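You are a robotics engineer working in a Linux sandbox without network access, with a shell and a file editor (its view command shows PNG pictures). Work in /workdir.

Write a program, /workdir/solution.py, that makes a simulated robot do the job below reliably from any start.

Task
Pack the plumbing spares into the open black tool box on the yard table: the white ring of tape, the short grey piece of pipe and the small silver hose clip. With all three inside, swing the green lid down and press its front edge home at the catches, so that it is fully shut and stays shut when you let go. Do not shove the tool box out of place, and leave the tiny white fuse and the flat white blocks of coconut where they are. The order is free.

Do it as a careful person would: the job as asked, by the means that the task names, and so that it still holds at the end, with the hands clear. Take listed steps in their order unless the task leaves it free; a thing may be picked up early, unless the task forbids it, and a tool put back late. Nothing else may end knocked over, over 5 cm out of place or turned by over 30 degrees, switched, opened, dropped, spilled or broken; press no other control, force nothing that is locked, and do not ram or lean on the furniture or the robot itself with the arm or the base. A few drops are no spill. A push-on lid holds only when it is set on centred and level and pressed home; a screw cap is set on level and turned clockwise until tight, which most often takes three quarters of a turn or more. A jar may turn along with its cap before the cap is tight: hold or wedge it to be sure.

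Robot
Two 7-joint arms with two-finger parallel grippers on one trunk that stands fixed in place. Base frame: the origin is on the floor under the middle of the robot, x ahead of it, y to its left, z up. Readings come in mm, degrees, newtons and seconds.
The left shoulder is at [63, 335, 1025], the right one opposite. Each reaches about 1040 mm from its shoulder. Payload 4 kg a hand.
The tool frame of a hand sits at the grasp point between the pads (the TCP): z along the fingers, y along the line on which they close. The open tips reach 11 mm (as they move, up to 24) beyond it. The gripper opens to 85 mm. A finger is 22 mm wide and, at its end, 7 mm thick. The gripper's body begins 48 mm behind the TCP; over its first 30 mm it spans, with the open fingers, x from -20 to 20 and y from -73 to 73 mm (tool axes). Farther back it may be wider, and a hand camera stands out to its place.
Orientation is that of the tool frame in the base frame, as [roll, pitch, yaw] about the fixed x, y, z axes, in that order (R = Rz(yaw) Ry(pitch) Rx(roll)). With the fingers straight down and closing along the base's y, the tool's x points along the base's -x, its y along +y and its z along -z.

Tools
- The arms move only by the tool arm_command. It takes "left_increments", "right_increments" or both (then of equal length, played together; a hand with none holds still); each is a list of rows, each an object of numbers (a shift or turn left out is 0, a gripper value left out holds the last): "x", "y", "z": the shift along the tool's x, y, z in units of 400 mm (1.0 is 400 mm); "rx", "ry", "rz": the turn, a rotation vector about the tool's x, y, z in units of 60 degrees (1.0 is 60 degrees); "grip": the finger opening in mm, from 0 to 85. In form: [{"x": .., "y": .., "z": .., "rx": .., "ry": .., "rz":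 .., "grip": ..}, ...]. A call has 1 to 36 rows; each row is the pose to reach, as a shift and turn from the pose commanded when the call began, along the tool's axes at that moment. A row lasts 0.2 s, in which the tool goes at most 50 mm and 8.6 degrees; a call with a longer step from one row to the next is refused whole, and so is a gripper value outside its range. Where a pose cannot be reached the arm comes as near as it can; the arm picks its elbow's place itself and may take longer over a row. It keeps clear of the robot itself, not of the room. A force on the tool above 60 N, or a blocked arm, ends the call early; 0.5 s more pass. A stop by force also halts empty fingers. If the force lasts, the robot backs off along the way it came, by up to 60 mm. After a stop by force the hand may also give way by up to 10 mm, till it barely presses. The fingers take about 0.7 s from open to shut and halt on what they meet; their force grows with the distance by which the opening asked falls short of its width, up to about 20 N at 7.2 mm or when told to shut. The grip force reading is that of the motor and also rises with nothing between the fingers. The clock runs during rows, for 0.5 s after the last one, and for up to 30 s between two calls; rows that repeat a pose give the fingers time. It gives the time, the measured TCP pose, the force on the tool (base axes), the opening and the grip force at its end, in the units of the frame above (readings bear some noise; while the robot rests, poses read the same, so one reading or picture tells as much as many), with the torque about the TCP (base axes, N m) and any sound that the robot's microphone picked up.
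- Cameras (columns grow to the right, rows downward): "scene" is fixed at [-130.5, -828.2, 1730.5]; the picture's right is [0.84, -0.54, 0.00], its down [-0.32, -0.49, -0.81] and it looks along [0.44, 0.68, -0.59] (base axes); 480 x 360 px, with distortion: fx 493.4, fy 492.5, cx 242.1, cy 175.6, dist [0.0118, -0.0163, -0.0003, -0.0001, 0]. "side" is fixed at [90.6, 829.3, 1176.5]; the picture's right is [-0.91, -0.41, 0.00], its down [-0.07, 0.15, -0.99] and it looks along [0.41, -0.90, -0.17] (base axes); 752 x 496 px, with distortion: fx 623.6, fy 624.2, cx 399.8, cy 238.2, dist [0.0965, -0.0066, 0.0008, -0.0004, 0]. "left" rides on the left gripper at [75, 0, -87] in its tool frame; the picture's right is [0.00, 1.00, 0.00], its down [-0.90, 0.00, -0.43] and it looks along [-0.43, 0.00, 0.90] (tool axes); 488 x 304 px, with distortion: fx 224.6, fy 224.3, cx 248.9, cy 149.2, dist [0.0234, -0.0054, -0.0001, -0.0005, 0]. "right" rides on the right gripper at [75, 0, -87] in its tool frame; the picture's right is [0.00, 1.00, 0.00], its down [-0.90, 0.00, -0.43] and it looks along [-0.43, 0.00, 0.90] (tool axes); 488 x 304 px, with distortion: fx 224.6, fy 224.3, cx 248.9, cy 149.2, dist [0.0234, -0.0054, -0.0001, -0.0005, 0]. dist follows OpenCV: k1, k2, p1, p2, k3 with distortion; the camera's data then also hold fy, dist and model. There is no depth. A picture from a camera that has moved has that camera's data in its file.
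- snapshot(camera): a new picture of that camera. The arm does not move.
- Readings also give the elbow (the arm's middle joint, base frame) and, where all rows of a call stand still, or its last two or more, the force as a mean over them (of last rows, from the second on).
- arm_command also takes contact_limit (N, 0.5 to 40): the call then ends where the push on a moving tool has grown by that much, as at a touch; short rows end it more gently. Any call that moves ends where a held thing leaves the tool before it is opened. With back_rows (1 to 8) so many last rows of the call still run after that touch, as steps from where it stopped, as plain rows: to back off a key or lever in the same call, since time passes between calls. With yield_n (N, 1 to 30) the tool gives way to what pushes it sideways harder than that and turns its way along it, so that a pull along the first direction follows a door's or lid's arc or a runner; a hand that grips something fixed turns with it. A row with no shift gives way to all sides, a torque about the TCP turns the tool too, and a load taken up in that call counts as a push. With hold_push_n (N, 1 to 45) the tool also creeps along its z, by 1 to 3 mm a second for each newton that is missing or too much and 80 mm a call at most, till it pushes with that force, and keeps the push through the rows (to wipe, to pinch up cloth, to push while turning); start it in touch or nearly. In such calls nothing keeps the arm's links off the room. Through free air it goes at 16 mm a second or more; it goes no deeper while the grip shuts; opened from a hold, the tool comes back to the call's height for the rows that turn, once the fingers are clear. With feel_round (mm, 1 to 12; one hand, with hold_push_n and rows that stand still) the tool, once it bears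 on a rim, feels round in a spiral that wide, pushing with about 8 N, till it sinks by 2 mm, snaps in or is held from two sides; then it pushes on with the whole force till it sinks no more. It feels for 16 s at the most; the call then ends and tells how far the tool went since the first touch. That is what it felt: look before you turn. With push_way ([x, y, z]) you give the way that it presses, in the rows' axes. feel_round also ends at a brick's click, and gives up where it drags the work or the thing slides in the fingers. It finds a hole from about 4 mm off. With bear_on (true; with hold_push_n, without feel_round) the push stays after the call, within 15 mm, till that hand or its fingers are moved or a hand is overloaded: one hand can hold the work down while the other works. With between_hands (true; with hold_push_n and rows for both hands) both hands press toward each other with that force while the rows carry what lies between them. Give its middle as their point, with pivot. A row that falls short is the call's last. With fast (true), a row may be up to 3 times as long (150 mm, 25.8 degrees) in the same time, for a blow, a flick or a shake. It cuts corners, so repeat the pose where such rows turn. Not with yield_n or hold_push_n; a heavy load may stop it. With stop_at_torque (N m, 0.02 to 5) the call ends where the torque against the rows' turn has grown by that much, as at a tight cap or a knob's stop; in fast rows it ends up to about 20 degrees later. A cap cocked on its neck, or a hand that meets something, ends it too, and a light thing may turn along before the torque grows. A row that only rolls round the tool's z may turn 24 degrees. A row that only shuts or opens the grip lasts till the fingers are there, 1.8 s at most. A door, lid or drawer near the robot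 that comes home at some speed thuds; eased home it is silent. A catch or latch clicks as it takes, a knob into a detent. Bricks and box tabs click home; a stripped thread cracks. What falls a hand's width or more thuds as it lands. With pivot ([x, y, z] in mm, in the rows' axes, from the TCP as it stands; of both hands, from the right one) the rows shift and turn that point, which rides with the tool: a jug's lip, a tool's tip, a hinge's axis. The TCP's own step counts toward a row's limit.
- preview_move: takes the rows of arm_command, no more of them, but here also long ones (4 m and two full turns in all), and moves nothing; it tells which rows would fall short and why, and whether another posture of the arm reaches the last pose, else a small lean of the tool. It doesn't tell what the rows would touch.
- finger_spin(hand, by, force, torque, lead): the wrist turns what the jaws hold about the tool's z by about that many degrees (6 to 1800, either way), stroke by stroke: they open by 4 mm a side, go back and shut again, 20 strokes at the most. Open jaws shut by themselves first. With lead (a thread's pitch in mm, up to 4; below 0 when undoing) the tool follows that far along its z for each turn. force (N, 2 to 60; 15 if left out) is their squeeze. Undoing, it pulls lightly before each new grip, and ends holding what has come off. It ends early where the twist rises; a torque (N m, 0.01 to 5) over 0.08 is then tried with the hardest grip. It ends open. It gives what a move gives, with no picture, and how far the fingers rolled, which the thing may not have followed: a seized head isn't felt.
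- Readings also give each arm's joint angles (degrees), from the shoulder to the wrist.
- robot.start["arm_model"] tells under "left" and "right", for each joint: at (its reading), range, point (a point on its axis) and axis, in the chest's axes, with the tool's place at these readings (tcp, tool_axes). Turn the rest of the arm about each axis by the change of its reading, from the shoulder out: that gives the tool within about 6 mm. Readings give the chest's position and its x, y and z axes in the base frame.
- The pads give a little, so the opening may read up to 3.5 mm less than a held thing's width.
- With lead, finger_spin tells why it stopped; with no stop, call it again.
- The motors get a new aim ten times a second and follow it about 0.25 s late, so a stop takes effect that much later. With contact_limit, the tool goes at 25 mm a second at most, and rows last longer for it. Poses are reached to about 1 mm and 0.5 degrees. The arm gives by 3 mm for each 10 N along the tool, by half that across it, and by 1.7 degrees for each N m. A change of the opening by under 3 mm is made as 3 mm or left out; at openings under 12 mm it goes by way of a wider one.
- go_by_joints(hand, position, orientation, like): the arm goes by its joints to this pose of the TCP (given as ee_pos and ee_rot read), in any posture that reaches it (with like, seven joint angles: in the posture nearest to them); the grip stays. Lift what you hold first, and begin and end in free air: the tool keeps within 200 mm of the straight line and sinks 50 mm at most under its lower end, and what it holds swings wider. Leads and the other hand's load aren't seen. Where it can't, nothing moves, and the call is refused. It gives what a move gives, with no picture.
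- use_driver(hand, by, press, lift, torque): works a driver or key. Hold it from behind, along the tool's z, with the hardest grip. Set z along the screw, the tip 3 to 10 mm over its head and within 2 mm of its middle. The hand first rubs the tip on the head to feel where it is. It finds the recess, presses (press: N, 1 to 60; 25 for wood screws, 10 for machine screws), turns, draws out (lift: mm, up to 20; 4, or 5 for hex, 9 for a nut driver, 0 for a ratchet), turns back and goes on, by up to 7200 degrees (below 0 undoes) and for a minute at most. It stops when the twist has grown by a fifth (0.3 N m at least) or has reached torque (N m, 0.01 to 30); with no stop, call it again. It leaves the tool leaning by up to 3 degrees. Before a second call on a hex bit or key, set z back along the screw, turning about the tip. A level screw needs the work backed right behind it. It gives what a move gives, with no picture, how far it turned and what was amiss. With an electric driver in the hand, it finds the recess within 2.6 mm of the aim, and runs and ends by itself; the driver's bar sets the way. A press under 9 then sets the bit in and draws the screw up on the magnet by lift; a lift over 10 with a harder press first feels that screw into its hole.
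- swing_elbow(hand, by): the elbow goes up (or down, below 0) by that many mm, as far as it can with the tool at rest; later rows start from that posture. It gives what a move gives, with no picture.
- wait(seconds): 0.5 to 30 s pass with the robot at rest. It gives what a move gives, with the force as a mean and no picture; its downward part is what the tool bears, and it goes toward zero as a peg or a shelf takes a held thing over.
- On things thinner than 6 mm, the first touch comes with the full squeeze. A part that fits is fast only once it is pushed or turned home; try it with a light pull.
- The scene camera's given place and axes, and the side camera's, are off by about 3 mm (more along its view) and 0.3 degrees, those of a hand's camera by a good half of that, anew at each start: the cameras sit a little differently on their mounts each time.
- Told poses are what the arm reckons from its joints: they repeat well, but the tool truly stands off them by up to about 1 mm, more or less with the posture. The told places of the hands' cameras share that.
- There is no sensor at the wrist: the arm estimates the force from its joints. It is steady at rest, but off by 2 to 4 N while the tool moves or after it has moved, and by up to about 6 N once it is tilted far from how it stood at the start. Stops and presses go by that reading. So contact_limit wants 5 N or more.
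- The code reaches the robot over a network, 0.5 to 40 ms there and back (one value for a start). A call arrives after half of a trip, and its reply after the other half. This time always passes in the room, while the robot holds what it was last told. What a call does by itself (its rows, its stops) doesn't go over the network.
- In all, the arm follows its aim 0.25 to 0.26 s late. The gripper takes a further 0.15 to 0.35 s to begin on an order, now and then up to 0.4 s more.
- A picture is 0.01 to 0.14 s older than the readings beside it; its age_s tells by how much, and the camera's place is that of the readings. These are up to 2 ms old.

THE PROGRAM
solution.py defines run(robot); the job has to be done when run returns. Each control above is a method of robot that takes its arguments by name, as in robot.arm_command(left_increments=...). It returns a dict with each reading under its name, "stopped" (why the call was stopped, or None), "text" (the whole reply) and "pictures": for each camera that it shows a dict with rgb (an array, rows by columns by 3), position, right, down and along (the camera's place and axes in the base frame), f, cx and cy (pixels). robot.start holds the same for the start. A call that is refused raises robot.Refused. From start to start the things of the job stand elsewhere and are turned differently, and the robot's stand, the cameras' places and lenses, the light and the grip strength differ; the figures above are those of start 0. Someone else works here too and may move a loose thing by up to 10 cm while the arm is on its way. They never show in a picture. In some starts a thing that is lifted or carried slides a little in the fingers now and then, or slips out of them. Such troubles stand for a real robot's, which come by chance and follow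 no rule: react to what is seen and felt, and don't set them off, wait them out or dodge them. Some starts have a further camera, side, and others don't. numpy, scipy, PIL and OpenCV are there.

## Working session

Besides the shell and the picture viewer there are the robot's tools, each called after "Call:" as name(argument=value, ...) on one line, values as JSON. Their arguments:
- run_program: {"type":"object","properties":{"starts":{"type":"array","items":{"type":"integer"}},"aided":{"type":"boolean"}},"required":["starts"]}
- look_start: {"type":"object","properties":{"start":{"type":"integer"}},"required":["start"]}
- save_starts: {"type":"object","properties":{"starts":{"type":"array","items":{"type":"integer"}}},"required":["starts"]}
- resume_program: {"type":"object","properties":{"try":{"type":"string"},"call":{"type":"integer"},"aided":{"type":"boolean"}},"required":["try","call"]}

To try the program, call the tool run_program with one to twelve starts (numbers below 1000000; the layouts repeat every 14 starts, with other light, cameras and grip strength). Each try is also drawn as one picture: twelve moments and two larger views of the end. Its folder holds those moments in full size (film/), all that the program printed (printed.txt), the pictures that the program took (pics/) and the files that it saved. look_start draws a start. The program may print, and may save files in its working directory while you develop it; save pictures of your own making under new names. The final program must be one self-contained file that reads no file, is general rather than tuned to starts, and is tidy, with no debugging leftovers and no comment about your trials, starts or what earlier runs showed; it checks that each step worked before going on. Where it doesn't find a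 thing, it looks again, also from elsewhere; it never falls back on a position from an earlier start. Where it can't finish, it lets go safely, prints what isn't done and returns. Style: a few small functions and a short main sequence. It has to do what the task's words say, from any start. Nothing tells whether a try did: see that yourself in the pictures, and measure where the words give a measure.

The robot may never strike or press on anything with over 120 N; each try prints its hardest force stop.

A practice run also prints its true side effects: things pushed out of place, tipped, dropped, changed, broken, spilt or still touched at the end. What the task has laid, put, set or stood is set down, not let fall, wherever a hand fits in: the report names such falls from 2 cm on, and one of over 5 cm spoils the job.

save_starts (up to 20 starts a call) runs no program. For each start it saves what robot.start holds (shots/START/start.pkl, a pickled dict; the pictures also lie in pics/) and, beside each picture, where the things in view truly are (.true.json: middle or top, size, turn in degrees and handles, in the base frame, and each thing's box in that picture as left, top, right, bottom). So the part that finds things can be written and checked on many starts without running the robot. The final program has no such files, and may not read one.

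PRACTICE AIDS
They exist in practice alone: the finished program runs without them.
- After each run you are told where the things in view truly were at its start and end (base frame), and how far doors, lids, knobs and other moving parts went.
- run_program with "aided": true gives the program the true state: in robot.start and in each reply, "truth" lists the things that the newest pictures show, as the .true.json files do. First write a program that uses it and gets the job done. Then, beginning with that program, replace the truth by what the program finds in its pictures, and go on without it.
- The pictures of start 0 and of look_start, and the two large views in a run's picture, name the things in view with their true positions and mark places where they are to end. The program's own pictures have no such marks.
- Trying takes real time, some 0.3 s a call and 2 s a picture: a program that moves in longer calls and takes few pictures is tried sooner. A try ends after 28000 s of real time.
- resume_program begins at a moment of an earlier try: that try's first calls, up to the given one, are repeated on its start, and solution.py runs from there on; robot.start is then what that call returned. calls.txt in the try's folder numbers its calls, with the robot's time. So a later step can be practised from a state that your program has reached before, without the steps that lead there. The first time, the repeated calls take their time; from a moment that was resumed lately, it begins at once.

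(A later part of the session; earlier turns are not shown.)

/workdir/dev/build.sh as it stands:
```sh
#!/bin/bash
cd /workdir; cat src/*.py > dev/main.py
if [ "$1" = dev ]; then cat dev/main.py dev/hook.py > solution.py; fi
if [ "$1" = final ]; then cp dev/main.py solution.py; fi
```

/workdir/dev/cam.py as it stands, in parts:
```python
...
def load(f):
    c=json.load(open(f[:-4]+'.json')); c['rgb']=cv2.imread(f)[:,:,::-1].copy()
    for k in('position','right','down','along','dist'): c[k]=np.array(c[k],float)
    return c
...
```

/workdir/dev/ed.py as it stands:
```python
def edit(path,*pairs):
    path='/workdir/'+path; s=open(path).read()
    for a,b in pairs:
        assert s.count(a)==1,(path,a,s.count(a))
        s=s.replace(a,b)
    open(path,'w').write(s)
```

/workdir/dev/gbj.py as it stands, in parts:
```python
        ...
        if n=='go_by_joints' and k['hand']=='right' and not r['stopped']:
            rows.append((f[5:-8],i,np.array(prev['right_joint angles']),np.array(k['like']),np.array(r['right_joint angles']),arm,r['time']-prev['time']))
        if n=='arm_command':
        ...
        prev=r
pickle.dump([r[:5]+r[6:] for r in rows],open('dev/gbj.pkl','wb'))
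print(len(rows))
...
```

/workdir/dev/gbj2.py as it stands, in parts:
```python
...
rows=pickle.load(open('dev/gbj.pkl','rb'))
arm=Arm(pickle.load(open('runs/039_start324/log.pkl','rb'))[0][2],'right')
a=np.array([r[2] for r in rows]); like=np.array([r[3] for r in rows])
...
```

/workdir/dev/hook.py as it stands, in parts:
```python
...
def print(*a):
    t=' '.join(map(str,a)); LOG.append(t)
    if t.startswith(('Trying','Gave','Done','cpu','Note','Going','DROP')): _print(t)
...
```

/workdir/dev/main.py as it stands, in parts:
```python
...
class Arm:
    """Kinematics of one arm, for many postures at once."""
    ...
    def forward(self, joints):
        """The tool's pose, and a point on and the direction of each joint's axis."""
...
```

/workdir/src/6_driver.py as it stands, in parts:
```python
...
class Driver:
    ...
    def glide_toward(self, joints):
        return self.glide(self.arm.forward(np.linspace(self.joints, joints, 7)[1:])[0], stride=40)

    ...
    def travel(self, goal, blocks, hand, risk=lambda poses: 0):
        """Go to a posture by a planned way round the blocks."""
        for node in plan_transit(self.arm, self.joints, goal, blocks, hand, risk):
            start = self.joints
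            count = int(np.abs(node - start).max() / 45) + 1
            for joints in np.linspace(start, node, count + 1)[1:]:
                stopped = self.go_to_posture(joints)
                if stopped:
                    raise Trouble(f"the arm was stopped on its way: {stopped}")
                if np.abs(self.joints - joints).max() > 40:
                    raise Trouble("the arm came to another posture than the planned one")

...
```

```bash
cd /workdir; sed -i "s/rows.append((f\[5:-8\],i,np.array(prev\['right_joint angles'\])/rows.append((f[5:-8]+'|%.0f|%.0f'%(prev['right_gripper_width'],prev['right_grip_force']),i,np.array(prev['right_joint angles'])/" dev/gbj.py; python3 dev/gbj.py >/dev/null; cat > dev/gbj3.py <<'E'
import pickle,numpy as np,sys
sys.path.insert(0,'dev')
from main import *
np.set_printoptions(precision=0,suppress=True,linewidth=220)
rows=pickle.load(open('dev/gbj.pkl','rb'))
arm=Arm(pickle.load(open('runs/039_start324/log.pkl','rb'))[0][2],'right')
a=np.array([r[2] for r in rows]); like=np.array([r[3] for r in rows])
dev=np.array([-1 if r[4] is None else np.abs(r[4]-r[3]).max() for r in rows])
wid=np.array([float(r[0].split('|')[1]) for r in rows]); gf=np.array([float(r[0].split('|')[2]) for r in rows])
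hold=(gf>8)&(wid>4)
T,P,A=arm.forward(np.linspace(a,like,9,axis=1))
up=T[...,2,:3]
ang=lambda u,v:np.degrees(np.arccos(np.clip((u*v).sum(-1),-1,1)))
F=dict(tip=ang(up[:,0],up[:,-1]),tipmax=ang(up,up[:,:1]).max(1),tiltEnd=ang(up[:,-1],-Z),dtilt=ang(up[:,-1],-Z)-ang(up[:,0],-Z),
 rot=np.degrees(np.linalg.norm(Rotation.from_matrix(np.swapaxes(T[:,0,:3,:3],1,2)@T[:,-1,:3,:3]).as_rotvec(),axis=1)),
 step=np.abs(like-a).max(1),dist=np.linalg.norm(T[:,0,:3,3]-T[:,-1,:3,3],axis=1),j6=np.abs(np.linspace(a,like,9)[...,5]).min(0),
 bow=np.linalg.norm(T[:,4,:3,3]-(T[:,0,:3,3]+T[:,-1,:3,3])/2,axis=1))
print('holding',hold.sum())
for i in np.where((dev<0)|(dev>15))[0]:
    m=(hold==hold[i])&(dev>=0)
    print('%-20s %d dev %3.0f'%(rows[i][0],hold[i],dev[i]),' '.join('%s %.0f(%.1f%%)'%(k,v[i],100*(v[m]<v[i]).mean()) for k,v in F.items()))
m=hold&(dev>=0)
print('top tip accepted')
for i in np.where(m)[0][np.argsort(-F['tip'][m])[:12]]: print('%-20s dev %3.0f'%(rows[i][0],dev[i]),' '.join('%s %.0f'%(k,v[i]) for k,v in F.items()))
print('hold and j6<3', (m&(F['j6']<3)).sum())
E
python3 dev/gbj3.py
```

```text
holding 1728
006_start8|76|0      0 dev  45 tip 21(91.4%) tipmax 21(91.4%) tiltEnd 92(99.5%) dtilt 19(98.4%) rot 22(78.1%) step 14(57.5%) dist 114(88.8%) j6 78(59.0%) bow 5(85.1%)
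006_start8|76|0      0 dev  39 tip 17(86.5%) tipmax 17(86.5%) tiltEnd 105(99.9%) dtilt 13(96.1%) rot 18(71.2%) step 45(99.9%) dist 83(81.7%) j6 86(77.1%) bow 17(97.5%)
012_start7|76|0      0 dev  -1 tip 65(100.0%) tipmax 65(100.0%) tiltEnd 97(99.7%) dtilt 30(99.8%) rot 67(99.9%) step 43(99.6%) dist 80(80.6%) j6 85(74.5%) bow 9(92.0%)
012_start8|76|0      0 dev  -1 tip 45(99.6%) tipmax 45(99.6%) tiltEnd 101(99.8%) dtilt 41(100.0%) rot 45(98.0%) step 27(85.0%) dist 83(81.8%) j6 87(79.1%) bow 17(97.2%)
016_start46|76|0     0 dev 191 tip 39(99.0%) tipmax 39(99.0%) tiltEnd 97(99.7%) dtilt 15(97.1%) rot 39(96.1%) step 30(90.1%) dist 29(48.6%) j6 90(85.0%) bow 2(70.8%)
016_start49|85|0     0 dev  32 tip 26(94.6%) tipmax 26(94.6%) tiltEnd 80(98.9%) dtilt 25(99.4%) rot 32(90.8%) step 40(98.8%) dist 254(98.8%) j6 35(6.6%) bow 25(99.1%)
016_start49|85|0     0 dev  96 tip 6(62.0%) tipmax 6(62.0%) tiltEnd 90(99.5%) dtilt 6(87.9%) rot 12(60.0%) step 35(95.9%) dist 94(84.7%) j6 12(2.9%) bow 17(97.4%)
016_start49|85|0     0 dev  29 tip 8(70.5%) tipmax 10(73.9%) tiltEnd 99(99.7%) dtilt 8(91.2%) rot 29(87.7%) step 34(95.2%) dist 181(95.3%) j6 16(3.4%) bow 24(99.1%)
017_start50|76|0     0 dev  -1 tip 47(99.7%) tipmax 47(99.7%) tiltEnd 106(100.0%) dtilt 45(100.0%) rot 48(98.8%) step 29(89.5%) dist 102(86.7%) j6 99(96.8%) bow 20(98.3%)
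017_start51|76|0     0 dev  -1 tip 33(97.6%) tipmax 33(97.6%) tiltEnd 99(99.8%) dtilt 23(99.3%) rot 33(91.4%) step 24(79.8%) dist 109(88.1%) j6 69(41.5%) bow 8(90.0%)
017_start54|76|0     0 dev  -1 tip 66(100.0%) tipmax 66(100.0%) tiltEnd 99(99.8%) dtilt 19(98.4%) rot 68(99.9%) step 42(99.3%) dist 61(73.2%) j6 66(36.4%) bow 7(87.6%)
017_start57|76|0     0 dev  -1 tip 65(100.0%) tipmax 65(100.0%) tiltEnd 103(99.9%) dtilt 18(98.1%) rot 66(99.9%) step 44(99.8%) dist 52(68.0%) j6 85(74.7%) bow 11(93.2%)
020_start54|76|0     0 dev  -1 tip 43(99.5%) tipmax 43(99.5%) tiltEnd 97(99.7%) dtilt 14(96.6%) rot 45(98.0%) step 27(85.7%) dist 43(61.3%) j6 79(61.3%) bow 4(81.9%)
020_start54|76|0     0 dev  -1 tip 32(97.4%) tipmax 32(97.4%) tiltEnd 102(99.9%) dtilt 32(99.8%) rot 34(92.8%) step 43(99.6%) dist 105(87.4%) j6 60(27.2%) bow 29(99.6%)
020_start56|76|0     0 dev  -1 tip 42(99.4%) tipmax 42(99.4%) tiltEnd 98(99.7%) dtilt 13(96.3%) rot 46(98.4%) step 28(86.3%) dist 23(39.9%) j6 103(99.5%) bow 1(62.5%)
020_start58|77|0     0 dev  -1 tip 44(99.5%) tipmax 44(99.5%) tiltEnd 95(99.7%) dtilt 28(99.7%) rot 44(97.9%) step 24(78.7%) dist 49(65.7%) j6 88(80.0%) bow 8(89.2%)
021_start60|76|0     0 dev  -1 tip 30(96.7%) tipmax 30(96.7%) tiltEnd 105(100.0%) dtilt 16(97.5%) rot 30(89.1%) step 25(80.2%) dist 42(60.5%) j6 100(97.8%) bow 2(71.8%)
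021_start64|76|0     0 dev  -1 tip 32(97.4%) tipmax 32(97.4%) tiltEnd 105(99.9%) dtilt 24(99.3%) rot 32(90.9%) step 14(58.0%) dist 76(79.5%) j6 99(97.0%) bow 6(85.5%)
022_start64|76|0     0 dev  -1 tip 28(96.0%) tipmax 28(96.0%) tiltEnd 103(99.9%) dtilt 23(99.3%) rot 28(87.1%) step 18(67.3%) dist 55(69.8%) j6 93(88.8%) bow 6(85.7%)
022_start72|76|0     0 dev  -1 tip 67(100.0%) tipmax 67(100.0%) tiltEnd 99(99.7%) dtilt 34(99.9%) rot 68(99.9%) step 41(99.1%) dist 45(62.8%) j6 96(93.0%) bow 9(90.9%)
022_start74|76|0     0 dev  -1 tip 37(98.6%) tipmax 37(98.6%) tiltEnd 103(99.9%) dtilt 12(95.2%) rot 49(98.9%) step 44(99.8%) dist 116(89.1%) j6 68(40.5%) bow 43(99.9%)
022_start78|76|0     0 dev  -1 tip 28(95.9%) tipmax 28(95.9%) tiltEnd 101(99.8%) dtilt 21(98.9%) rot 28(86.7%) step 21(71.9%) dist 52(68.2%) j6 96(92.7%) bow 4(82.4%)
024_start92|76|0     0 dev  -1 tip 28(95.9%) tipmax 28(95.9%) tiltEnd 103(99.9%) dtilt 20(98.7%) rot 29(87.7%) step 11(49.1%) dist 96(85.2%) j6 93(89.0%) bow 5(84.6%)
032_start9|21|32     1 dev  -1 tip 4(29.8%) tipmax 7(42.7%) tiltEnd 57(98.5%) dtilt 4(65.0%) rot 13(31.0%) step 37(93.0%) dist 156(76.0%) j6 4(1.7%) bow 32(99.2%)
039_start324|28|44   1 dev  -1 tip 25(87.5%) tipmax 25(87.5%) tiltEnd 52(97.4%) dtilt 24(98.5%) rot 46(92.4%) step 32(83.2%) dist 218(89.7%) j6 1(0.9%) bow 21(95.2%)
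045_start324|27|44   1 dev  -1 tip 26(88.0%) tipmax 26(88.0%) tiltEnd 60(98.7%) dtilt 11(86.9%) rot 34(76.9%) step 33(85.8%) dist 286(98.4%) j6 0(0.6%) bow 36(99.5%)
045_start408|27|27   1 dev  -1 tip 7(44.4%) tipmax 8(46.0%) tiltEnd 35(80.9%) dtilt 5(67.6%) rot 49(94.9%) step 42(98.1%) dist 96(57.7%) j6 1(1.0%) bow 31(99.1%)
top tip accepted
012_start8|26|30     dev   6 tip 68 tipmax 68 tiltEnd 29 dtilt -33 rot 93 step 42 dist 162 j6 84 bow 28
008_start18|44|41    dev   1 tip 60 tipmax 60 tiltEnd 71 dtilt 40 rot 69 step 40 dist 185 j6 67 bow 36
045_start410|22|41   dev   2 tip 58 tipmax 58 tiltEnd 55 dtilt 36 rot 71 step 40 dist 226 j6 69 bow 37
008_start18|44|41    dev   1 tip 58 tipmax 58 tiltEnd 42 dtilt -28 rot 58 step 38 dist 183 j6 81 bow 23
008_start18|22|42    dev   1 tip 56 tipmax 56 tiltEnd 35 dtilt -5 rot 71 step 36 dist 235 j6 50 bow 26
012_start8|22|30     dev   1 tip 55 tipmax 55 tiltEnd 60 dtilt -13 rot 57 step 41 dist 231 j6 1 bow 27
013_start16|29|35    dev   0 tip 53 tipmax 53 tiltEnd 54 dtilt 22 rot 67 step 28 dist 217 j6 10 bow 15
007_start3|22|35     dev   0 tip 51 tipmax 51 tiltEnd 24 dtilt -2 rot 76 step 42 dist 166 j6 84 bow 29
010_start31|46|25    dev   1 tip 50 tipmax 50 tiltEnd 51 dtilt 50 rot 66 step 33 dist 291 j6 23 bow 37
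045_start400|28|28   dev   3 tip 50 tipmax 50 tiltEnd 40 dtilt 10 rot 73 step 38 dist 235 j6 54 bow 24
024_start88|28|26    dev   1 tip 49 tipmax 49 tiltEnd 45 dtilt 19 rot 52 step 34 dist 205 j6 73 bow 12
012_start5|28|32     dev   1 tip 48 tipmax 48 tiltEnd 37 dtilt 17 rot 74 step 39 dist 230 j6 29 bow 13
hold and j6<3 28
```

```bash
cd /workdir/dev; python3 - <<'E'
from ed import edit
edit('src/6_driver.py',("count = int(np.abs(node - start).max() / 45) + 1","count = int(np.abs(node - start).max() / 20) + 1"),
("np.linspace(self.joints, joints, 7)[1:])[0], stride=40)","np.linspace(self.joints, joints, 5)[1:])[0], stride=40)"))
E
cd ..; bash dev/build.sh dev
```

```text
(no output)
```

Call:
run_program(starts=[422,436,450,415,428,424,420,426], aided=true)

```text
start 422: the program ran to its end; ended at 336 s after 181 calls; force stops 0; side effects: none; picture: runs/047_start422/film.png
truly, at the start (base frame, mm): tape roll middle [352.0, -26.0, 726.0], turned -103.0 degrees; tool box middle [658.0, 102.0, 781.0], turned 92.0 degrees; pipe socket middle [487.0, -21.0, 735.0], turned -169.0 degrees; hose clip middle [477.0, 83.0, 724.0], turned 69.0 degrees; tool box lid middle [484.0, 96.0, 937.0], turned to 105.0 degrees (shut 0.0, open 105.0); grating roller middle [555.0, 500.0, 905.0], turned to 0.0 degrees (shut 0.0, open 360.0)
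truly, at the end (base frame, mm): tape roll middle [681.0, 42.0, 730.0], turned -128.0 degrees; tool box middle [658.0, 99.0, 781.0], turned 91.0 degrees; pipe socket middle [662.0, 101.0, 739.0], turned -80.0 degrees; hose clip middle [691.0, -18.0, 728.0], turned 54.0 degrees; tool box lid middle [659.0, 99.0, 887.0], turned to -0.0 degrees (shut 0.0, open 105.0); grating roller middle [555.0, 500.0, 905.0], turned to 0.0 degrees (shut 0.0, open 360.0); coconut piece middle [430.0, 209.0, 728.0], turned -164.0 degrees; coconut piece middle [430.0, 279.0, 728.0], turned -173.0 degrees; coconut bowl middle [538.0, 500.0, 768.0], turned 180.0 degrees
truly, parts that move: tool box lid turns from 0 (shut) to 105 (open) degrees: 105 at the start, -0 to 105 on the way, -0 at the end; grating roller turns from 0 (shut) to 360 (open) degrees: 0 at the start, 0 to 0 on the way, 0 at the end
Done: all three spares are in the box, and its lid is latched.
cpu 55 s, robot 336 s

start 436: the program ran to its end; ended at 345 s after 186 calls; force stops 0; side effects: none; picture: runs/047_start436/film.png
truly, at the start (base frame, mm): tape roll middle [352.0, -26.0, 726.0], turned -103.0 degrees; tool box middle [658.0, 102.0, 781.0], turned 92.0 degrees; pipe socket middle [487.0, -21.0, 735.0], turned -169.0 degrees; hose clip middle [477.0, 83.0, 724.0], turned 69.0 degrees; tool box lid middle [484.0, 96.0, 937.0], turned to 105.0 degrees (shut 0.0, open 105.0)
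truly, at the end (base frame, mm): tape roll middle [657.0, 60.0, 730.0], turned -145.0 degrees; tool box middle [658.0, 101.0, 781.0], turned 92.0 degrees; pipe socket middle [718.0, 50.0, 739.0], turned -166.0 degrees; hose clip middle [660.0, 118.0, 728.0], turned 175.0 degrees; tool box lid middle [659.0, 101.0, 887.0], turned to -0.0 degrees (shut 0.0, open 105.0); coconut piece middle [430.0, 209.0, 728.0], turned -164.0 degrees; coconut piece middle [430.0, 279.0, 728.0], turned -173.0 degrees; coconut bowl middle [538.0, 500.0, 768.0], turned 180.0 degrees
truly, parts that move: tool box lid turns from 0 (shut) to 105 (open) degrees: 105 at the start, -0 to 105 on the way, -0 at the end; grating roller turns from 0 (shut) to 360 (open) degrees: 0 at the start, 0 to 0 on the way, 0 at the end
Done: all three spares are in the box, and its lid is latched.
cpu 59 s, robot 345 s

start 450: the program ran to its end; ended at 398 s after 213 calls; force stops 0; side effects: none; picture: runs/047_start450/film.png
truly, at the start (base frame, mm): tape roll middle [352.0, -26.0, 726.0], turned -103.0 degrees; tool box middle [658.0, 102.0, 781.0], turned 92.0 degrees; pipe socket middle [487.0, -21.0, 735.0], turned -169.0 degrees; hose clip middle [477.0, 83.0, 724.0], turned 69.0 degrees; tool box lid middle [484.0, 96.0, 937.0], turned to 105.0 degrees (shut 0.0, open 105.0)
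truly, at the end (base frame, mm): tape roll middle [685.0, 48.0, 730.0], turned -129.0 degrees; tool box middle [658.0, 101.0, 781.0], turned 92.0 degrees; pipe socket middle [654.0, 103.0, 739.0], turned 110.0 degrees; hose clip middle [714.0, -16.0, 728.0], turned 90.0 degrees; tool box lid middle [659.0, 101.0, 887.0], turned to -0.0 degrees (shut 0.0, open 105.0); coconut piece middle [430.0, 209.0, 728.0], turned -164.0 degrees; coconut piece middle [430.0, 279.0, 728.0], turned -173.0 degrees; coconut bowl middle [538.0, 500.0, 768.0], turned 180.0 degrees
truly, parts that move: tool box lid turns from 0 (shut) to 105 (open) degrees: 105 at the start, -0 to 105 on the way, -0 at the end; grating roller turns from 0 (shut) to 360 (open) degrees: 0 at the start, 0 to 0 on the way, 0 at the end
Trying again: the arm was stopped on its way: stopped (right hand): the held thing left the tool; the commanded pose is now the measured one.
Done: all three spares are in the box, and its lid is latched.
cpu 68 s, robot 398 s

start 415: the program ran to its end; ended at 358 s after 209 calls; force stops 0; side effects: none; picture: runs/047_start415/film.png
truly, at the start (base frame, mm): tape roll middle [338.0, -59.0, 726.0], turned -151.0 degrees; tool box middle [757.0, 178.0, 781.0], turned 80.0 degrees; pipe socket middle [333.0, 21.0, 735.0], turned 111.0 degrees; hose clip middle [335.0, 99.0, 724.0], turned -21.0 degrees; tool box lid middle [586.0, 209.0, 937.0], turned to 105.0 degrees (shut 0.0, open 105.0); coconut piece middle [431.0, 250.0, 728.0], turned -167.0 degrees; coconut piece middle [431.0, 180.0, 728.0], turned 167.0 degrees
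truly, at the end (base frame, mm): tape roll middle [745.0, 102.0, 730.0], turned 110.0 degrees; tool box middle [757.0, 176.0, 781.0], turned 79.0 degrees; pipe socket middle [776.0, 167.0, 739.0], turned -16.0 degrees; hose clip middle [808.0, 89.0, 728.0], turned 12.0 degrees; tool box lid middle [758.0, 176.0, 887.0], turned to -0.0 degrees (shut 0.0, open 105.0); coconut piece middle [511.0, 250.0, 728.0], turned -173.0 degrees; coconut bowl middle [588.0, 500.0, 768.0], turned 180.0 degrees; coconut piece middle [511.0, 180.0, 728.0], turned -164.0 degrees
truly, parts that move: tool box lid turns from 0 (shut) to 105 (open) degrees: 105 at the start, -0 to 105 on the way, -0 at the end; grater switch turns from 0 (shut) to 50 (open) degrees: -0 at the start, -0 to -0 on the way, -0 at the end
Trying again: the hose clip is no longer under the fingers.
Done: all three spares are in the box, and its lid is latched.
cpu 64 s, robot 358 s

start 428: the program ran to its end; ended at 349 s after 183 calls; force stops 0; side effects: none; picture: runs/047_start428/film.png
truly, at the start (base frame, mm): tape roll middle [408.0, -61.0, 726.0], turned 47.0 degrees; tool box middle [794.0, 5.0, 781.0], turned 100.0 degrees; pipe socket middle [594.0, -130.0, 735.0], turned 152.0 degrees; hose clip middle [412.0, -164.0, 724.0], turned 92.0 degrees; tool box lid middle [622.0, -25.0, 937.0], turned to 105.0 degrees (shut 0.0, open 105.0)
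truly, at the end (base frame, mm): tape roll middle [795.0, -65.0, 730.0], turned -83.0 degrees; tool box middle [793.0, 1.0, 781.0], turned 99.0 degrees; pipe socket middle [851.0, -63.0, 737.0], turned -31.0 degrees; hose clip middle [795.0, 6.0, 728.0], turned 99.0 degrees; tool box lid middle [794.0, 1.0, 887.0], turned to -0.0 degrees (shut 0.0, open 105.0); coconut piece middle [561.0, 150.0, 728.0], turned -173.0 degrees; coconut piece middle [561.0, 80.0, 728.0], turned -164.0 degrees; coconut bowl middle [638.0, 400.0, 768.0], turned 180.0 degrees
truly, parts that move: tool box lid turns from 0 (shut) to 105 (open) degrees: 105 at the start, -0 to 105 on the way, -0 at the end
Done: all three spares are in the box, and its lid is latched.
cpu 75 s, robot 349 s

start 424: the program ran to its end; ended at 422 s after 226 calls; force stops 0; side effects: none; picture: runs/047_start424/film.png
truly, at the start (base frame, mm): tape roll middle [351.0, 28.0, 726.0], turned -178.0 degrees; tool box middle [679.0, 131.0, 781.0], turned 113.0 degrees; pipe socket middle [448.0, 96.0, 735.0], turned -19.0 degrees; hose clip middle [463.0, 5.0, 724.0], turned 18.0 degrees; tool box lid middle [519.0, 62.0, 937.0], turned to 105.0 degrees (shut 0.0, open 105.0)
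truly, at the end (base frame, mm): tape roll middle [710.0, 73.0, 730.0], turned 65.0 degrees; tool box middle [679.0, 128.0, 781.0], turned 112.0 degrees; pipe socket middle [727.0, -5.0, 739.0], turned 74.0 degrees; hose clip middle [659.0, 127.0, 728.0], turned -37.0 degrees; tool box lid middle [680.0, 128.0, 887.0], turned to -0.0 degrees (shut 0.0, open 105.0); grating roller middle [605.0, 500.0, 905.0], turned to 0.0 degrees (shut 0.0, open 360.0); coconut bowl middle [588.0, 500.0, 768.0], turned 180.0 degrees; coconut piece middle [438.0, 250.0, 728.0], turned -173.0 degrees; coconut piece middle [438.0, 180.0, 728.0], turned -164.0 degrees
truly, parts that move: tool box lid turns from 0 (shut) to 105 (open) degrees: 105 at the start, -0 to 105 on the way, -0 at the end; grater switch turns from 0 (shut) to 50 (open) degrees: -0 at the start, -0 to -0 on the way, -0 at the end; grating roller turns from 0 (shut) to 360 (open) degrees: 0 at the start, 0 to 0 on the way, 0 at the end
Trying again: the hose clip is no longer under the fingers.
Done: all three spares are in the box, and its lid is latched.
cpu 85 s, robot 422 s

start 420: the program ran to its end; ended at 299 s after 165 calls; force stops 0; side effects: none; picture: runs/047_start420/film.png
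truly, at the start (base frame, mm): tape roll middle [324.0, -81.0, 726.0], turned -134.0 degrees; tool box middle [670.0, 20.0, 781.0], turned 91.0 degrees; pipe socket middle [456.0, 35.0, 735.0], turned -138.0 degrees; hose clip middle [459.0, -18.0, 724.0], turned -2.0 degrees; tool box lid middle [496.0, 17.0, 937.0], turned to 105.0 degrees (shut 0.0, open 105.0); coconut piece middle [400.0, 170.0, 728.0], turned -167.0 degrees; coconut piece middle [400.0, 100.0, 728.0], turned 167.0 degrees
truly, at the end (base frame, mm): tape roll middle [698.0, -13.0, 730.0], turned -173.0 degrees; tool box middle [669.0, 18.0, 781.0], turned 90.0 degrees; pipe socket middle [726.0, -79.0, 739.0], turned -109.0 degrees; hose clip middle [667.0, -75.0, 728.0], turned -54.0 degrees; tool box lid middle [670.0, 18.0, 887.0], turned to -0.0 degrees (shut 0.0, open 105.0); coconut piece middle [480.0, 100.0, 728.0], turned -164.0 degrees; coconut piece middle [480.0, 170.0, 728.0], turned -173.0 degrees
truly, parts that move: tool box lid turns from 0 (shut) to 105 (open) degrees: 105 at the start, -0 to 105 on the way, -0 at the end
Done: all three spares are in the box, and its lid is latched.
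cpu 53 s, robot 299 s

start 426: the program ran to its end; ended at 297 s after 176 calls; force stops 0; side effects: none; picture: runs/047_start426/film.png
truly, at the start (base frame, mm): tape roll middle [387.0, 59.0, 726.0], turned -70.0 degrees; tool box middle [645.0, 132.0, 781.0], turned -93.0 degrees; pipe socket middle [363.0, 141.0, 735.0], turned 86.0 degrees; hose clip middle [455.0, 90.0, 724.0], turned -151.0 degrees; tool box lid middle [819.0, 121.0, 937.0], turned to 105.0 degrees (shut 0.0, open 105.0)
truly, at the end (base frame, mm): tape roll middle [671.0, 101.0, 730.0], turned -85.0 degrees; tool box middle [644.0, 130.0, 781.0], turned -93.0 degrees; pipe socket middle [631.0, 52.0, 739.0], turned -19.0 degrees; hose clip middle [628.0, 148.0, 728.0], turned 108.0 degrees; tool box lid middle [643.0, 130.0, 887.0], turned to -0.0 degrees (shut 0.0, open 105.0); coconut piece middle [480.0, 210.0, 728.0], turned -164.0 degrees; coconut piece middle [480.0, 280.0, 728.0], turned -173.0 degrees; coconut piece middle [400.0, 210.0, 728.0], turned 167.0 degrees; coconut piece middle [400.0, 280.0, 728.0], turned -167.0 degrees; cartridge fuse middle [370.0, 380.0, 725.0], turned 180.0 degrees; coconut bowl middle [588.0, 500.0, 768.0], turned 180.0 degrees
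truly, parts that move: tool box lid turns from 0 (shut) to 105 (open) degrees: 105 at the start, -0 to 105 on the way, -0 at the end; grater switch turns from 0 (shut) to 50 (open) degrees: -0 at the start, -0 to -0 on the way, -0 at the end
Trying again: the tape is no longer under the fingers.
Done: all three spares are in the box, and its lid is latched.
cpu 46 s, robot 297 s
```

```bash
cd /workdir; grep -H "JOINT DEV\|REFUSED\|out of reach" runs/047_*/dev.txt | cut -c1-230
```

```text
runs/047_start436/dev.txt:  [60] 111s go_by [418.4, -64.2, 838.3] F [2.2, -1.1, -2.4] w 46.1 JOINT DEV 8 
runs/047_start436/dev.txt:  [61] 112s go_by [429.0, -33.3, 841.1] F [-0.1, 0.0, -0.7] w 46.1 JOINT DEV 10 
```

```bash
cd /workdir; bash dev/build.sh final; awk 'length>120' solution.py; python3 -c "import solution"; grep -c "" solution.py; tail -28 solution.py; md5sum solution.py
```

```text
1155
        driver.glide([shift(0, 0, -400) @ above], stride=10, contact_limit=7)
        driver.grip(min(driver.width + 12, 85))
        driver.glide([above])


def run(robot):
    driver = Driver(robot)
    to_do = [f"packing the {kind.name}" for kind in SPARES] + ["shutting the lid"]
    try:
        driver.park_left_arm()
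        scene = attempt(find_box, driver) or find_box(driver)
        for kind in SPARES:
            try:
                if not pack(driver, scene, kind):
                    print(f"Note: the {kind.name} fell into the box and could not be picked up again.")
                scene.packed.append(kind)
                to_do.remove(f"packing the {kind.name}")
            except Trouble as trouble:
                let_go(driver)
                print(f"Going on, though {trouble}.")
        if len(to_do) > 1:
            raise Trouble("not all spares are in the box")
        shut_lid(driver, scene)
        driver.glide([shift(-40, 0, 60) @ driver.tool])
        print("Done: all three spares are in the box, and its lid is latched.")
    except Trouble as trouble:
        let_go(driver)
        print(f"Gave up, as {trouble}. Not done: {', '.join(to_do)}.")
66d2b15d4e40c41fa136c5233b2d2c07  solution.py
```

Call:
run_program(starts=[328,329,330,331,332,333,334])

```text
start 328: the program ran to its end; ended at 246 s after 142 calls; force stops 0; side effects: none; picture: runs/048_start328/film.png
truly, at the start (base frame, mm): tape roll middle [387.0, 59.0, 726.0], turned -70.0 degrees; tool box middle [645.0, 132.0, 781.0], turned -93.0 degrees; pipe socket middle [363.0, 141.0, 735.0], turned 87.0 degrees; hose clip middle [455.0, 90.0, 724.0], turned -151.0 degrees; tool box lid middle [819.0, 122.0, 937.0], turned to 105.0 degrees (shut 0.0, open 105.0)
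truly, at the end (base frame, mm): tape roll middle [674.0, 85.0, 730.0], turned -81.0 degrees; tool box middle [645.0, 132.0, 781.0], turned -93.0 degrees; pipe socket middle [621.0, 119.0, 739.0], turned 19.0 degrees; hose clip middle [615.0, 48.0, 728.0], turned 122.0 degrees; tool box lid middle [644.0, 132.0, 887.0], turned to -0.0 degrees (shut 0.0, open 105.0); grating roller middle [605.0, 500.0, 905.0], turned to 0.0 degrees (shut 0.0, open 360.0); coconut piece middle [480.0, 210.0, 728.0], turned -164.0 degrees; coconut piece middle [480.0, 280.0, 728.0], turned -173.0 degrees; coconut piece middle [400.0, 210.0, 728.0], turned 167.0 degrees; coconut piece middle [400.0, 280.0, 728.0], turned -167.0 degrees; cartridge fuse middle [370.0, 380.0, 725.0], turned -180.0 degrees; coconut bowl middle [588.0, 500.0, 768.0], turned -180.0 degrees
truly, parts that move: tool box lid turns from 0 (shut) to 105 (open) degrees: 105 at the start, -0 to 105 on the way, -0 at the end; grating roller turns from 0 (shut) to 360 (open) degrees: 0 at the start, 0 to 0 on the way, 0 at the end; grater switch turns from 0 (shut) to 50 (open) degrees: -0 at the start, -0 to -0 on the way, -0 at the end
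Done: all three spares are in the box, and its lid is latched.

start 329: the program ran to its end; ended at 342 s after 191 calls; force stops 0; side effects: none; picture: runs/048_start329/film.png
truly, at the start (base frame, mm): tape roll middle [337.0, 88.0, 726.0], turned 85.0 degrees; tool box middle [689.0, 130.0, 781.0], turned 94.0 degrees; pipe socket middle [515.0, 137.0, 735.0], turned 99.0 degrees; hose clip middle [477.0, -95.0, 724.0], turned -165.0 degrees; tool box lid middle [515.0, 119.0, 937.0], turned to 105.0 degrees (shut 0.0, open 105.0)
truly, at the end (base frame, mm): tape roll middle [689.0, 28.0, 730.0], turned 16.0 degrees; tool box middle [689.0, 128.0, 781.0], turned 93.0 degrees; pipe socket middle [747.0, 71.0, 739.0], turned 134.0 degrees; hose clip middle [691.0, 117.0, 728.0], turned -88.0 degrees; tool box lid middle [690.0, 128.0, 887.0], turned to -0.0 degrees (shut 0.0, open 105.0); grating roller middle [605.0, 450.0, 905.0], turned to 0.0 degrees (shut 0.0, open 360.0); coconut bowl middle [588.0, 450.0, 768.0], turned -180.0 degrees; coconut piece middle [480.0, 202.0, 728.0], turned -164.0 degrees; coconut piece middle [480.0, 272.0, 728.0], turned -173.0 degrees
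truly, parts that move: tool box lid turns from 0 (shut) to 105 (open) degrees: 105 at the start, -0 to 105 on the way, -0 at the end; grating roller turns from 0 (shut) to 360 (open) degrees: 0 at the start, 0 to 0 on the way, 0 at the end; grater switch turns from 0 (shut) to 50 (open) degrees: -0 at the start, -0 to -0 on the way, -0 at the end
Done: all three spares are in the box, and its lid is latched.

start 330: the program ran to its end; ended at 363 s after 190 calls; force stops 0; side effects: none; picture: runs/048_start330/film.png
truly, at the start (base frame, mm): tape roll middle [408.0, -61.0, 726.0], turned 47.0 degrees; tool box middle [794.0, 5.0, 781.0], turned 100.0 degrees; pipe socket middle [594.0, -130.0, 735.0], turned 152.0 degrees; hose clip middle [412.0, -164.0, 724.0], turned 92.0 degrees; tool box lid middle [622.0, -25.0, 937.0], turned to 105.0 degrees (shut 0.0, open 105.0)
truly, at the end (base frame, mm): tape roll middle [802.0, -56.0, 730.0], turned -60.0 degrees; tool box middle [793.0, 2.0, 781.0], turned 99.0 degrees; pipe socket middle [850.0, -52.0, 737.0], turned -41.0 degrees; hose clip middle [788.0, 12.0, 728.0], turned 113.0 degrees; tool box lid middle [794.0, 3.0, 887.0], turned to -0.0 degrees (shut 0.0, open 105.0); grating roller middle [655.0, 400.0, 905.0], turned to 0.0 degrees (shut 0.0, open 360.0); coconut piece middle [561.0, 150.0, 728.0], turned -173.0 degrees; coconut piece middle [561.0, 80.0, 728.0], turned -164.0 degrees; coconut bowl middle [638.0, 400.0, 768.0], turned -180.0 degrees
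truly, parts that move: tool box lid turns from 0 (shut) to 105 (open) degrees: 105 at the start, -0 to 105 on the way, -0 at the end; grating roller turns from 0 (shut) to 360 (open) degrees: 0 at the start, 0 to 0 on the way, 0 at the end
Done: all three spares are in the box, and its lid is latched.

start 331: the program ran to its end; ended at 342 s after 195 calls; force stops 0; side effects: none; picture: runs/048_start331/film.png
truly, at the start (base frame, mm): tape roll middle [338.0, -59.0, 726.0], turned -151.0 degrees; tool box middle [757.0, 178.0, 781.0], turned 80.0 degrees; pipe socket middle [333.0, 21.0, 735.0], turned 111.0 degrees; hose clip middle [335.0, 99.0, 724.0], turned -21.0 degrees; tool box lid middle [585.0, 209.0, 937.0], turned to 105.0 degrees (shut 0.0, open 105.0)
truly, at the end (base frame, mm): tape roll middle [751.0, 107.0, 730.0], turned 105.0 degrees; tool box middle [758.0, 177.0, 781.0], turned 80.0 degrees; pipe socket middle [752.0, 177.0, 739.0], turned 2.0 degrees; hose clip middle [699.0, 82.0, 728.0], turned -148.0 degrees; tool box lid middle [759.0, 177.0, 887.0], turned to -0.0 degrees (shut 0.0, open 105.0); coconut piece middle [511.0, 250.0, 728.0], turned -173.0 degrees; coconut bowl middle [588.0, 500.0, 768.0], turned -180.0 degrees; coconut piece middle [511.0, 180.0, 728.0], turned -164.0 degrees
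truly, parts that move: tool box lid turns from 0 (shut) to 105 (open) degrees: 105 at the start, -0 to 105 on the way, -0 at the end; grater switch turns from 0 (shut) to 50 (open) degrees: -0 at the start, -0 to -0 on the way, -0 at the end
Done: all three spares are in the box, and its lid is latched.

start 332: the program ran to its end; ended at 289 s after 168 calls; force stops 0; side effects: none; picture: runs/048_start332/film.png
truly, at the start (base frame, mm): tape roll middle [559.0, 46.0, 726.0], turned -23.0 degrees; tool box middle [720.0, 202.0, 781.0], turned -90.0 degrees; pipe socket middle [499.0, 13.0, 735.0], turned 84.0 degrees; hose clip middle [495.0, -39.0, 724.0], turned -17.0 degrees; tool box lid middle [895.0, 202.0, 937.0], turned to 105.0 degrees (shut 0.0, open 105.0); coconut piece middle [450.0, 252.0, 728.0], turned 167.0 degrees
truly, at the end (base frame, mm): tape roll middle [760.0, 118.0, 730.0], turned -23.0 degrees; tool box middle [719.0, 201.0, 781.0], turned -90.0 degrees; pipe socket middle [718.0, 179.0, 739.0], turned 0.0 degrees; hose clip middle [704.0, 100.0, 728.0], turned -135.0 degrees; tool box lid middle [718.0, 201.0, 887.0], turned to -0.0 degrees (shut 0.0, open 105.0); grating roller middle [655.0, 500.0, 905.0], turned to 0.0 degrees (shut 0.0, open 360.0); coconut piece middle [530.0, 322.0, 728.0], turned -173.0 degrees; coconut piece middle [530.0, 252.0, 728.0], turned -164.0 degrees; coconut piece middle [450.0, 322.0, 728.0], turned -167.0 degrees; coconut bowl middle [638.0, 500.0, 768.0], turned 180.0 degrees; coconut piece middle [450.0, 252.0, 728.0], turned 167.0 degrees; cartridge fuse middle [420.0, 422.0, 725.0], turned 180.0 degrees; grater switch middle [581.0, 645.0, 806.0], turned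 to -0.0 degrees (shut 0.0, open 50.0)
truly, parts that move: tool box lid turns from 0 (shut) to 105 (open) degrees: 105 at the start, -0 to 105 on the way, -0 at the end; grating roller turns from 0 (shut) to 360 (open) degrees: 0 at the start, 0 to 0 on the way, 0 at the end; grater switch turns from 0 (shut) to 50 (open) degrees: -0 at the start, -0 to -0 on the way, -0 at the end
Done: all three spares are in the box, and its lid is latched.

start 333: the program ran to its end; ended at 289 s after 169 calls; force stops 0; side effects: none; picture: runs/048_start333/film.png
truly, at the start (base frame, mm): tape roll middle [438.0, -82.0, 726.0], turned 175.0 degrees; tool box middle [637.0, 64.0, 781.0], turned -103.0 degrees; pipe socket middle [374.0, -36.0, 735.0], turned 102.0 degrees; hose clip middle [383.0, 16.0, 724.0], turned -137.0 degrees; tool box lid middle [807.0, 25.0, 937.0], turned to 105.0 degrees (shut 0.0, open 105.0); grating roller middle [605.0, 450.0, 905.0], turned to 0.0 degrees (shut 0.0, open 360.0); coconut piece middle [419.0, 200.0, 728.0], turned -173.0 degrees; coconut piece middle [339.0, 200.0, 728.0], turned -167.0 degrees
truly, at the end (base frame, mm): tape roll middle [672.0, 29.0, 730.0], turned 159.0 degrees; tool box middle [637.0, 64.0, 781.0], turned -103.0 degrees; pipe socket middle [613.0, 56.0, 739.0], turned 22.0 degrees; hose clip middle [679.0, 98.0, 728.0], turned -153.0 degrees; tool box lid middle [636.0, 64.0, 887.0], turned to -0.0 degrees (shut 0.0, open 105.0); grating roller middle [605.0, 450.0, 905.0], turned to 0.0 degrees (shut 0.0, open 360.0); coconut piece middle [419.0, 200.0, 728.0], turned -173.0 degrees; coconut piece middle [419.0, 130.0, 728.0], turned -164.0 degrees; coconut piece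 middle [339.0, 200.0, 728.0], turned -167.0 degrees; coconut piece middle [339.0, 130.0, 728.0], turned 167.0 degrees; coconut bowl middle [588.0, 450.0, 768.0], turned 180.0 degrees; cartridge fuse middle [309.0, 300.0, 725.0], turned 180.0 degrees
truly, parts that move: tool box lid turns from 0 (shut) to 105 (open) degrees: 105 at the start, -0 to 105 on the way, -0 at the end; grating roller turns from 0 (shut) to 360 (open) degrees: 0 at the start, 0 to 0 on the way, 0 at the end; grater switch turns from 0 (shut) to 50 (open) degrees: -0 at the start, -0 to -0 on the way, -0 at the end
Trying again: the tape is no longer under the fingers.
Done: all three spares are in the box, and its lid is latched.

start 334: the program ran to its end; ended at 289 s after 165 calls; force stops 0; side effects: none; picture: runs/048_start334/film.png
truly, at the start (base frame, mm): tape roll middle [357.0, 164.0, 726.0], turned 40.0 degrees; tool box middle [684.0, 143.0, 781.0], turned -90.0 degrees; pipe socket middle [476.0, -3.0, 735.0], turned -156.0 degrees; hose clip middle [468.0, 131.0, 724.0], turned -52.0 degrees; tool box lid middle [859.0, 142.0, 937.0], turned to 105.0 degrees (shut 0.0, open 105.0)
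truly, at the end (base frame, mm): tape roll middle [673.0, 102.0, 730.0], turned -30.0 degrees; tool box middle [683.0, 142.0, 781.0], turned -90.0 degrees; pipe socket middle [710.0, 146.0, 739.0], turned 78.0 degrees; hose clip middle [718.0, 55.0, 728.0], turned -125.0 degrees; tool box lid middle [682.0, 142.0, 887.0], turned to -0.0 degrees (shut 0.0, open 105.0); grating roller middle [605.0, 500.0, 905.0], turned to 0.0 degrees (shut 0.0, open 360.0); coconut piece middle [480.0, 238.0, 728.0], turned -164.0 degrees; coconut piece middle [480.0, 308.0, 728.0], turned -173.0 degrees; coconut piece middle [400.0, 238.0, 728.0], turned 167.0 degrees; coconut piece middle [400.0, 308.0, 728.0], turned -167.0 degrees; coconut bowl middle [588.0, 500.0, 768.0], turned -180.0 degrees; cartridge fuse middle [370.0, 408.0, 725.0], turned -180.0 degrees
truly, parts that move: tool box lid turns from 0 (shut) to 105 (open) degrees: 105 at the start, -0 to 105 on the way, -0 at the end; grating roller turns from 0 (shut) to 360 (open) degrees: 0 at the start, 0 to 0 on the way, 0 at the end; grater switch turns from 0 (shut) to 50 (open) degrees: -0 at the start, -0 to -0 on the way, -0 at the end
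Done: all three spares are in the box, and its lid is latched.
```

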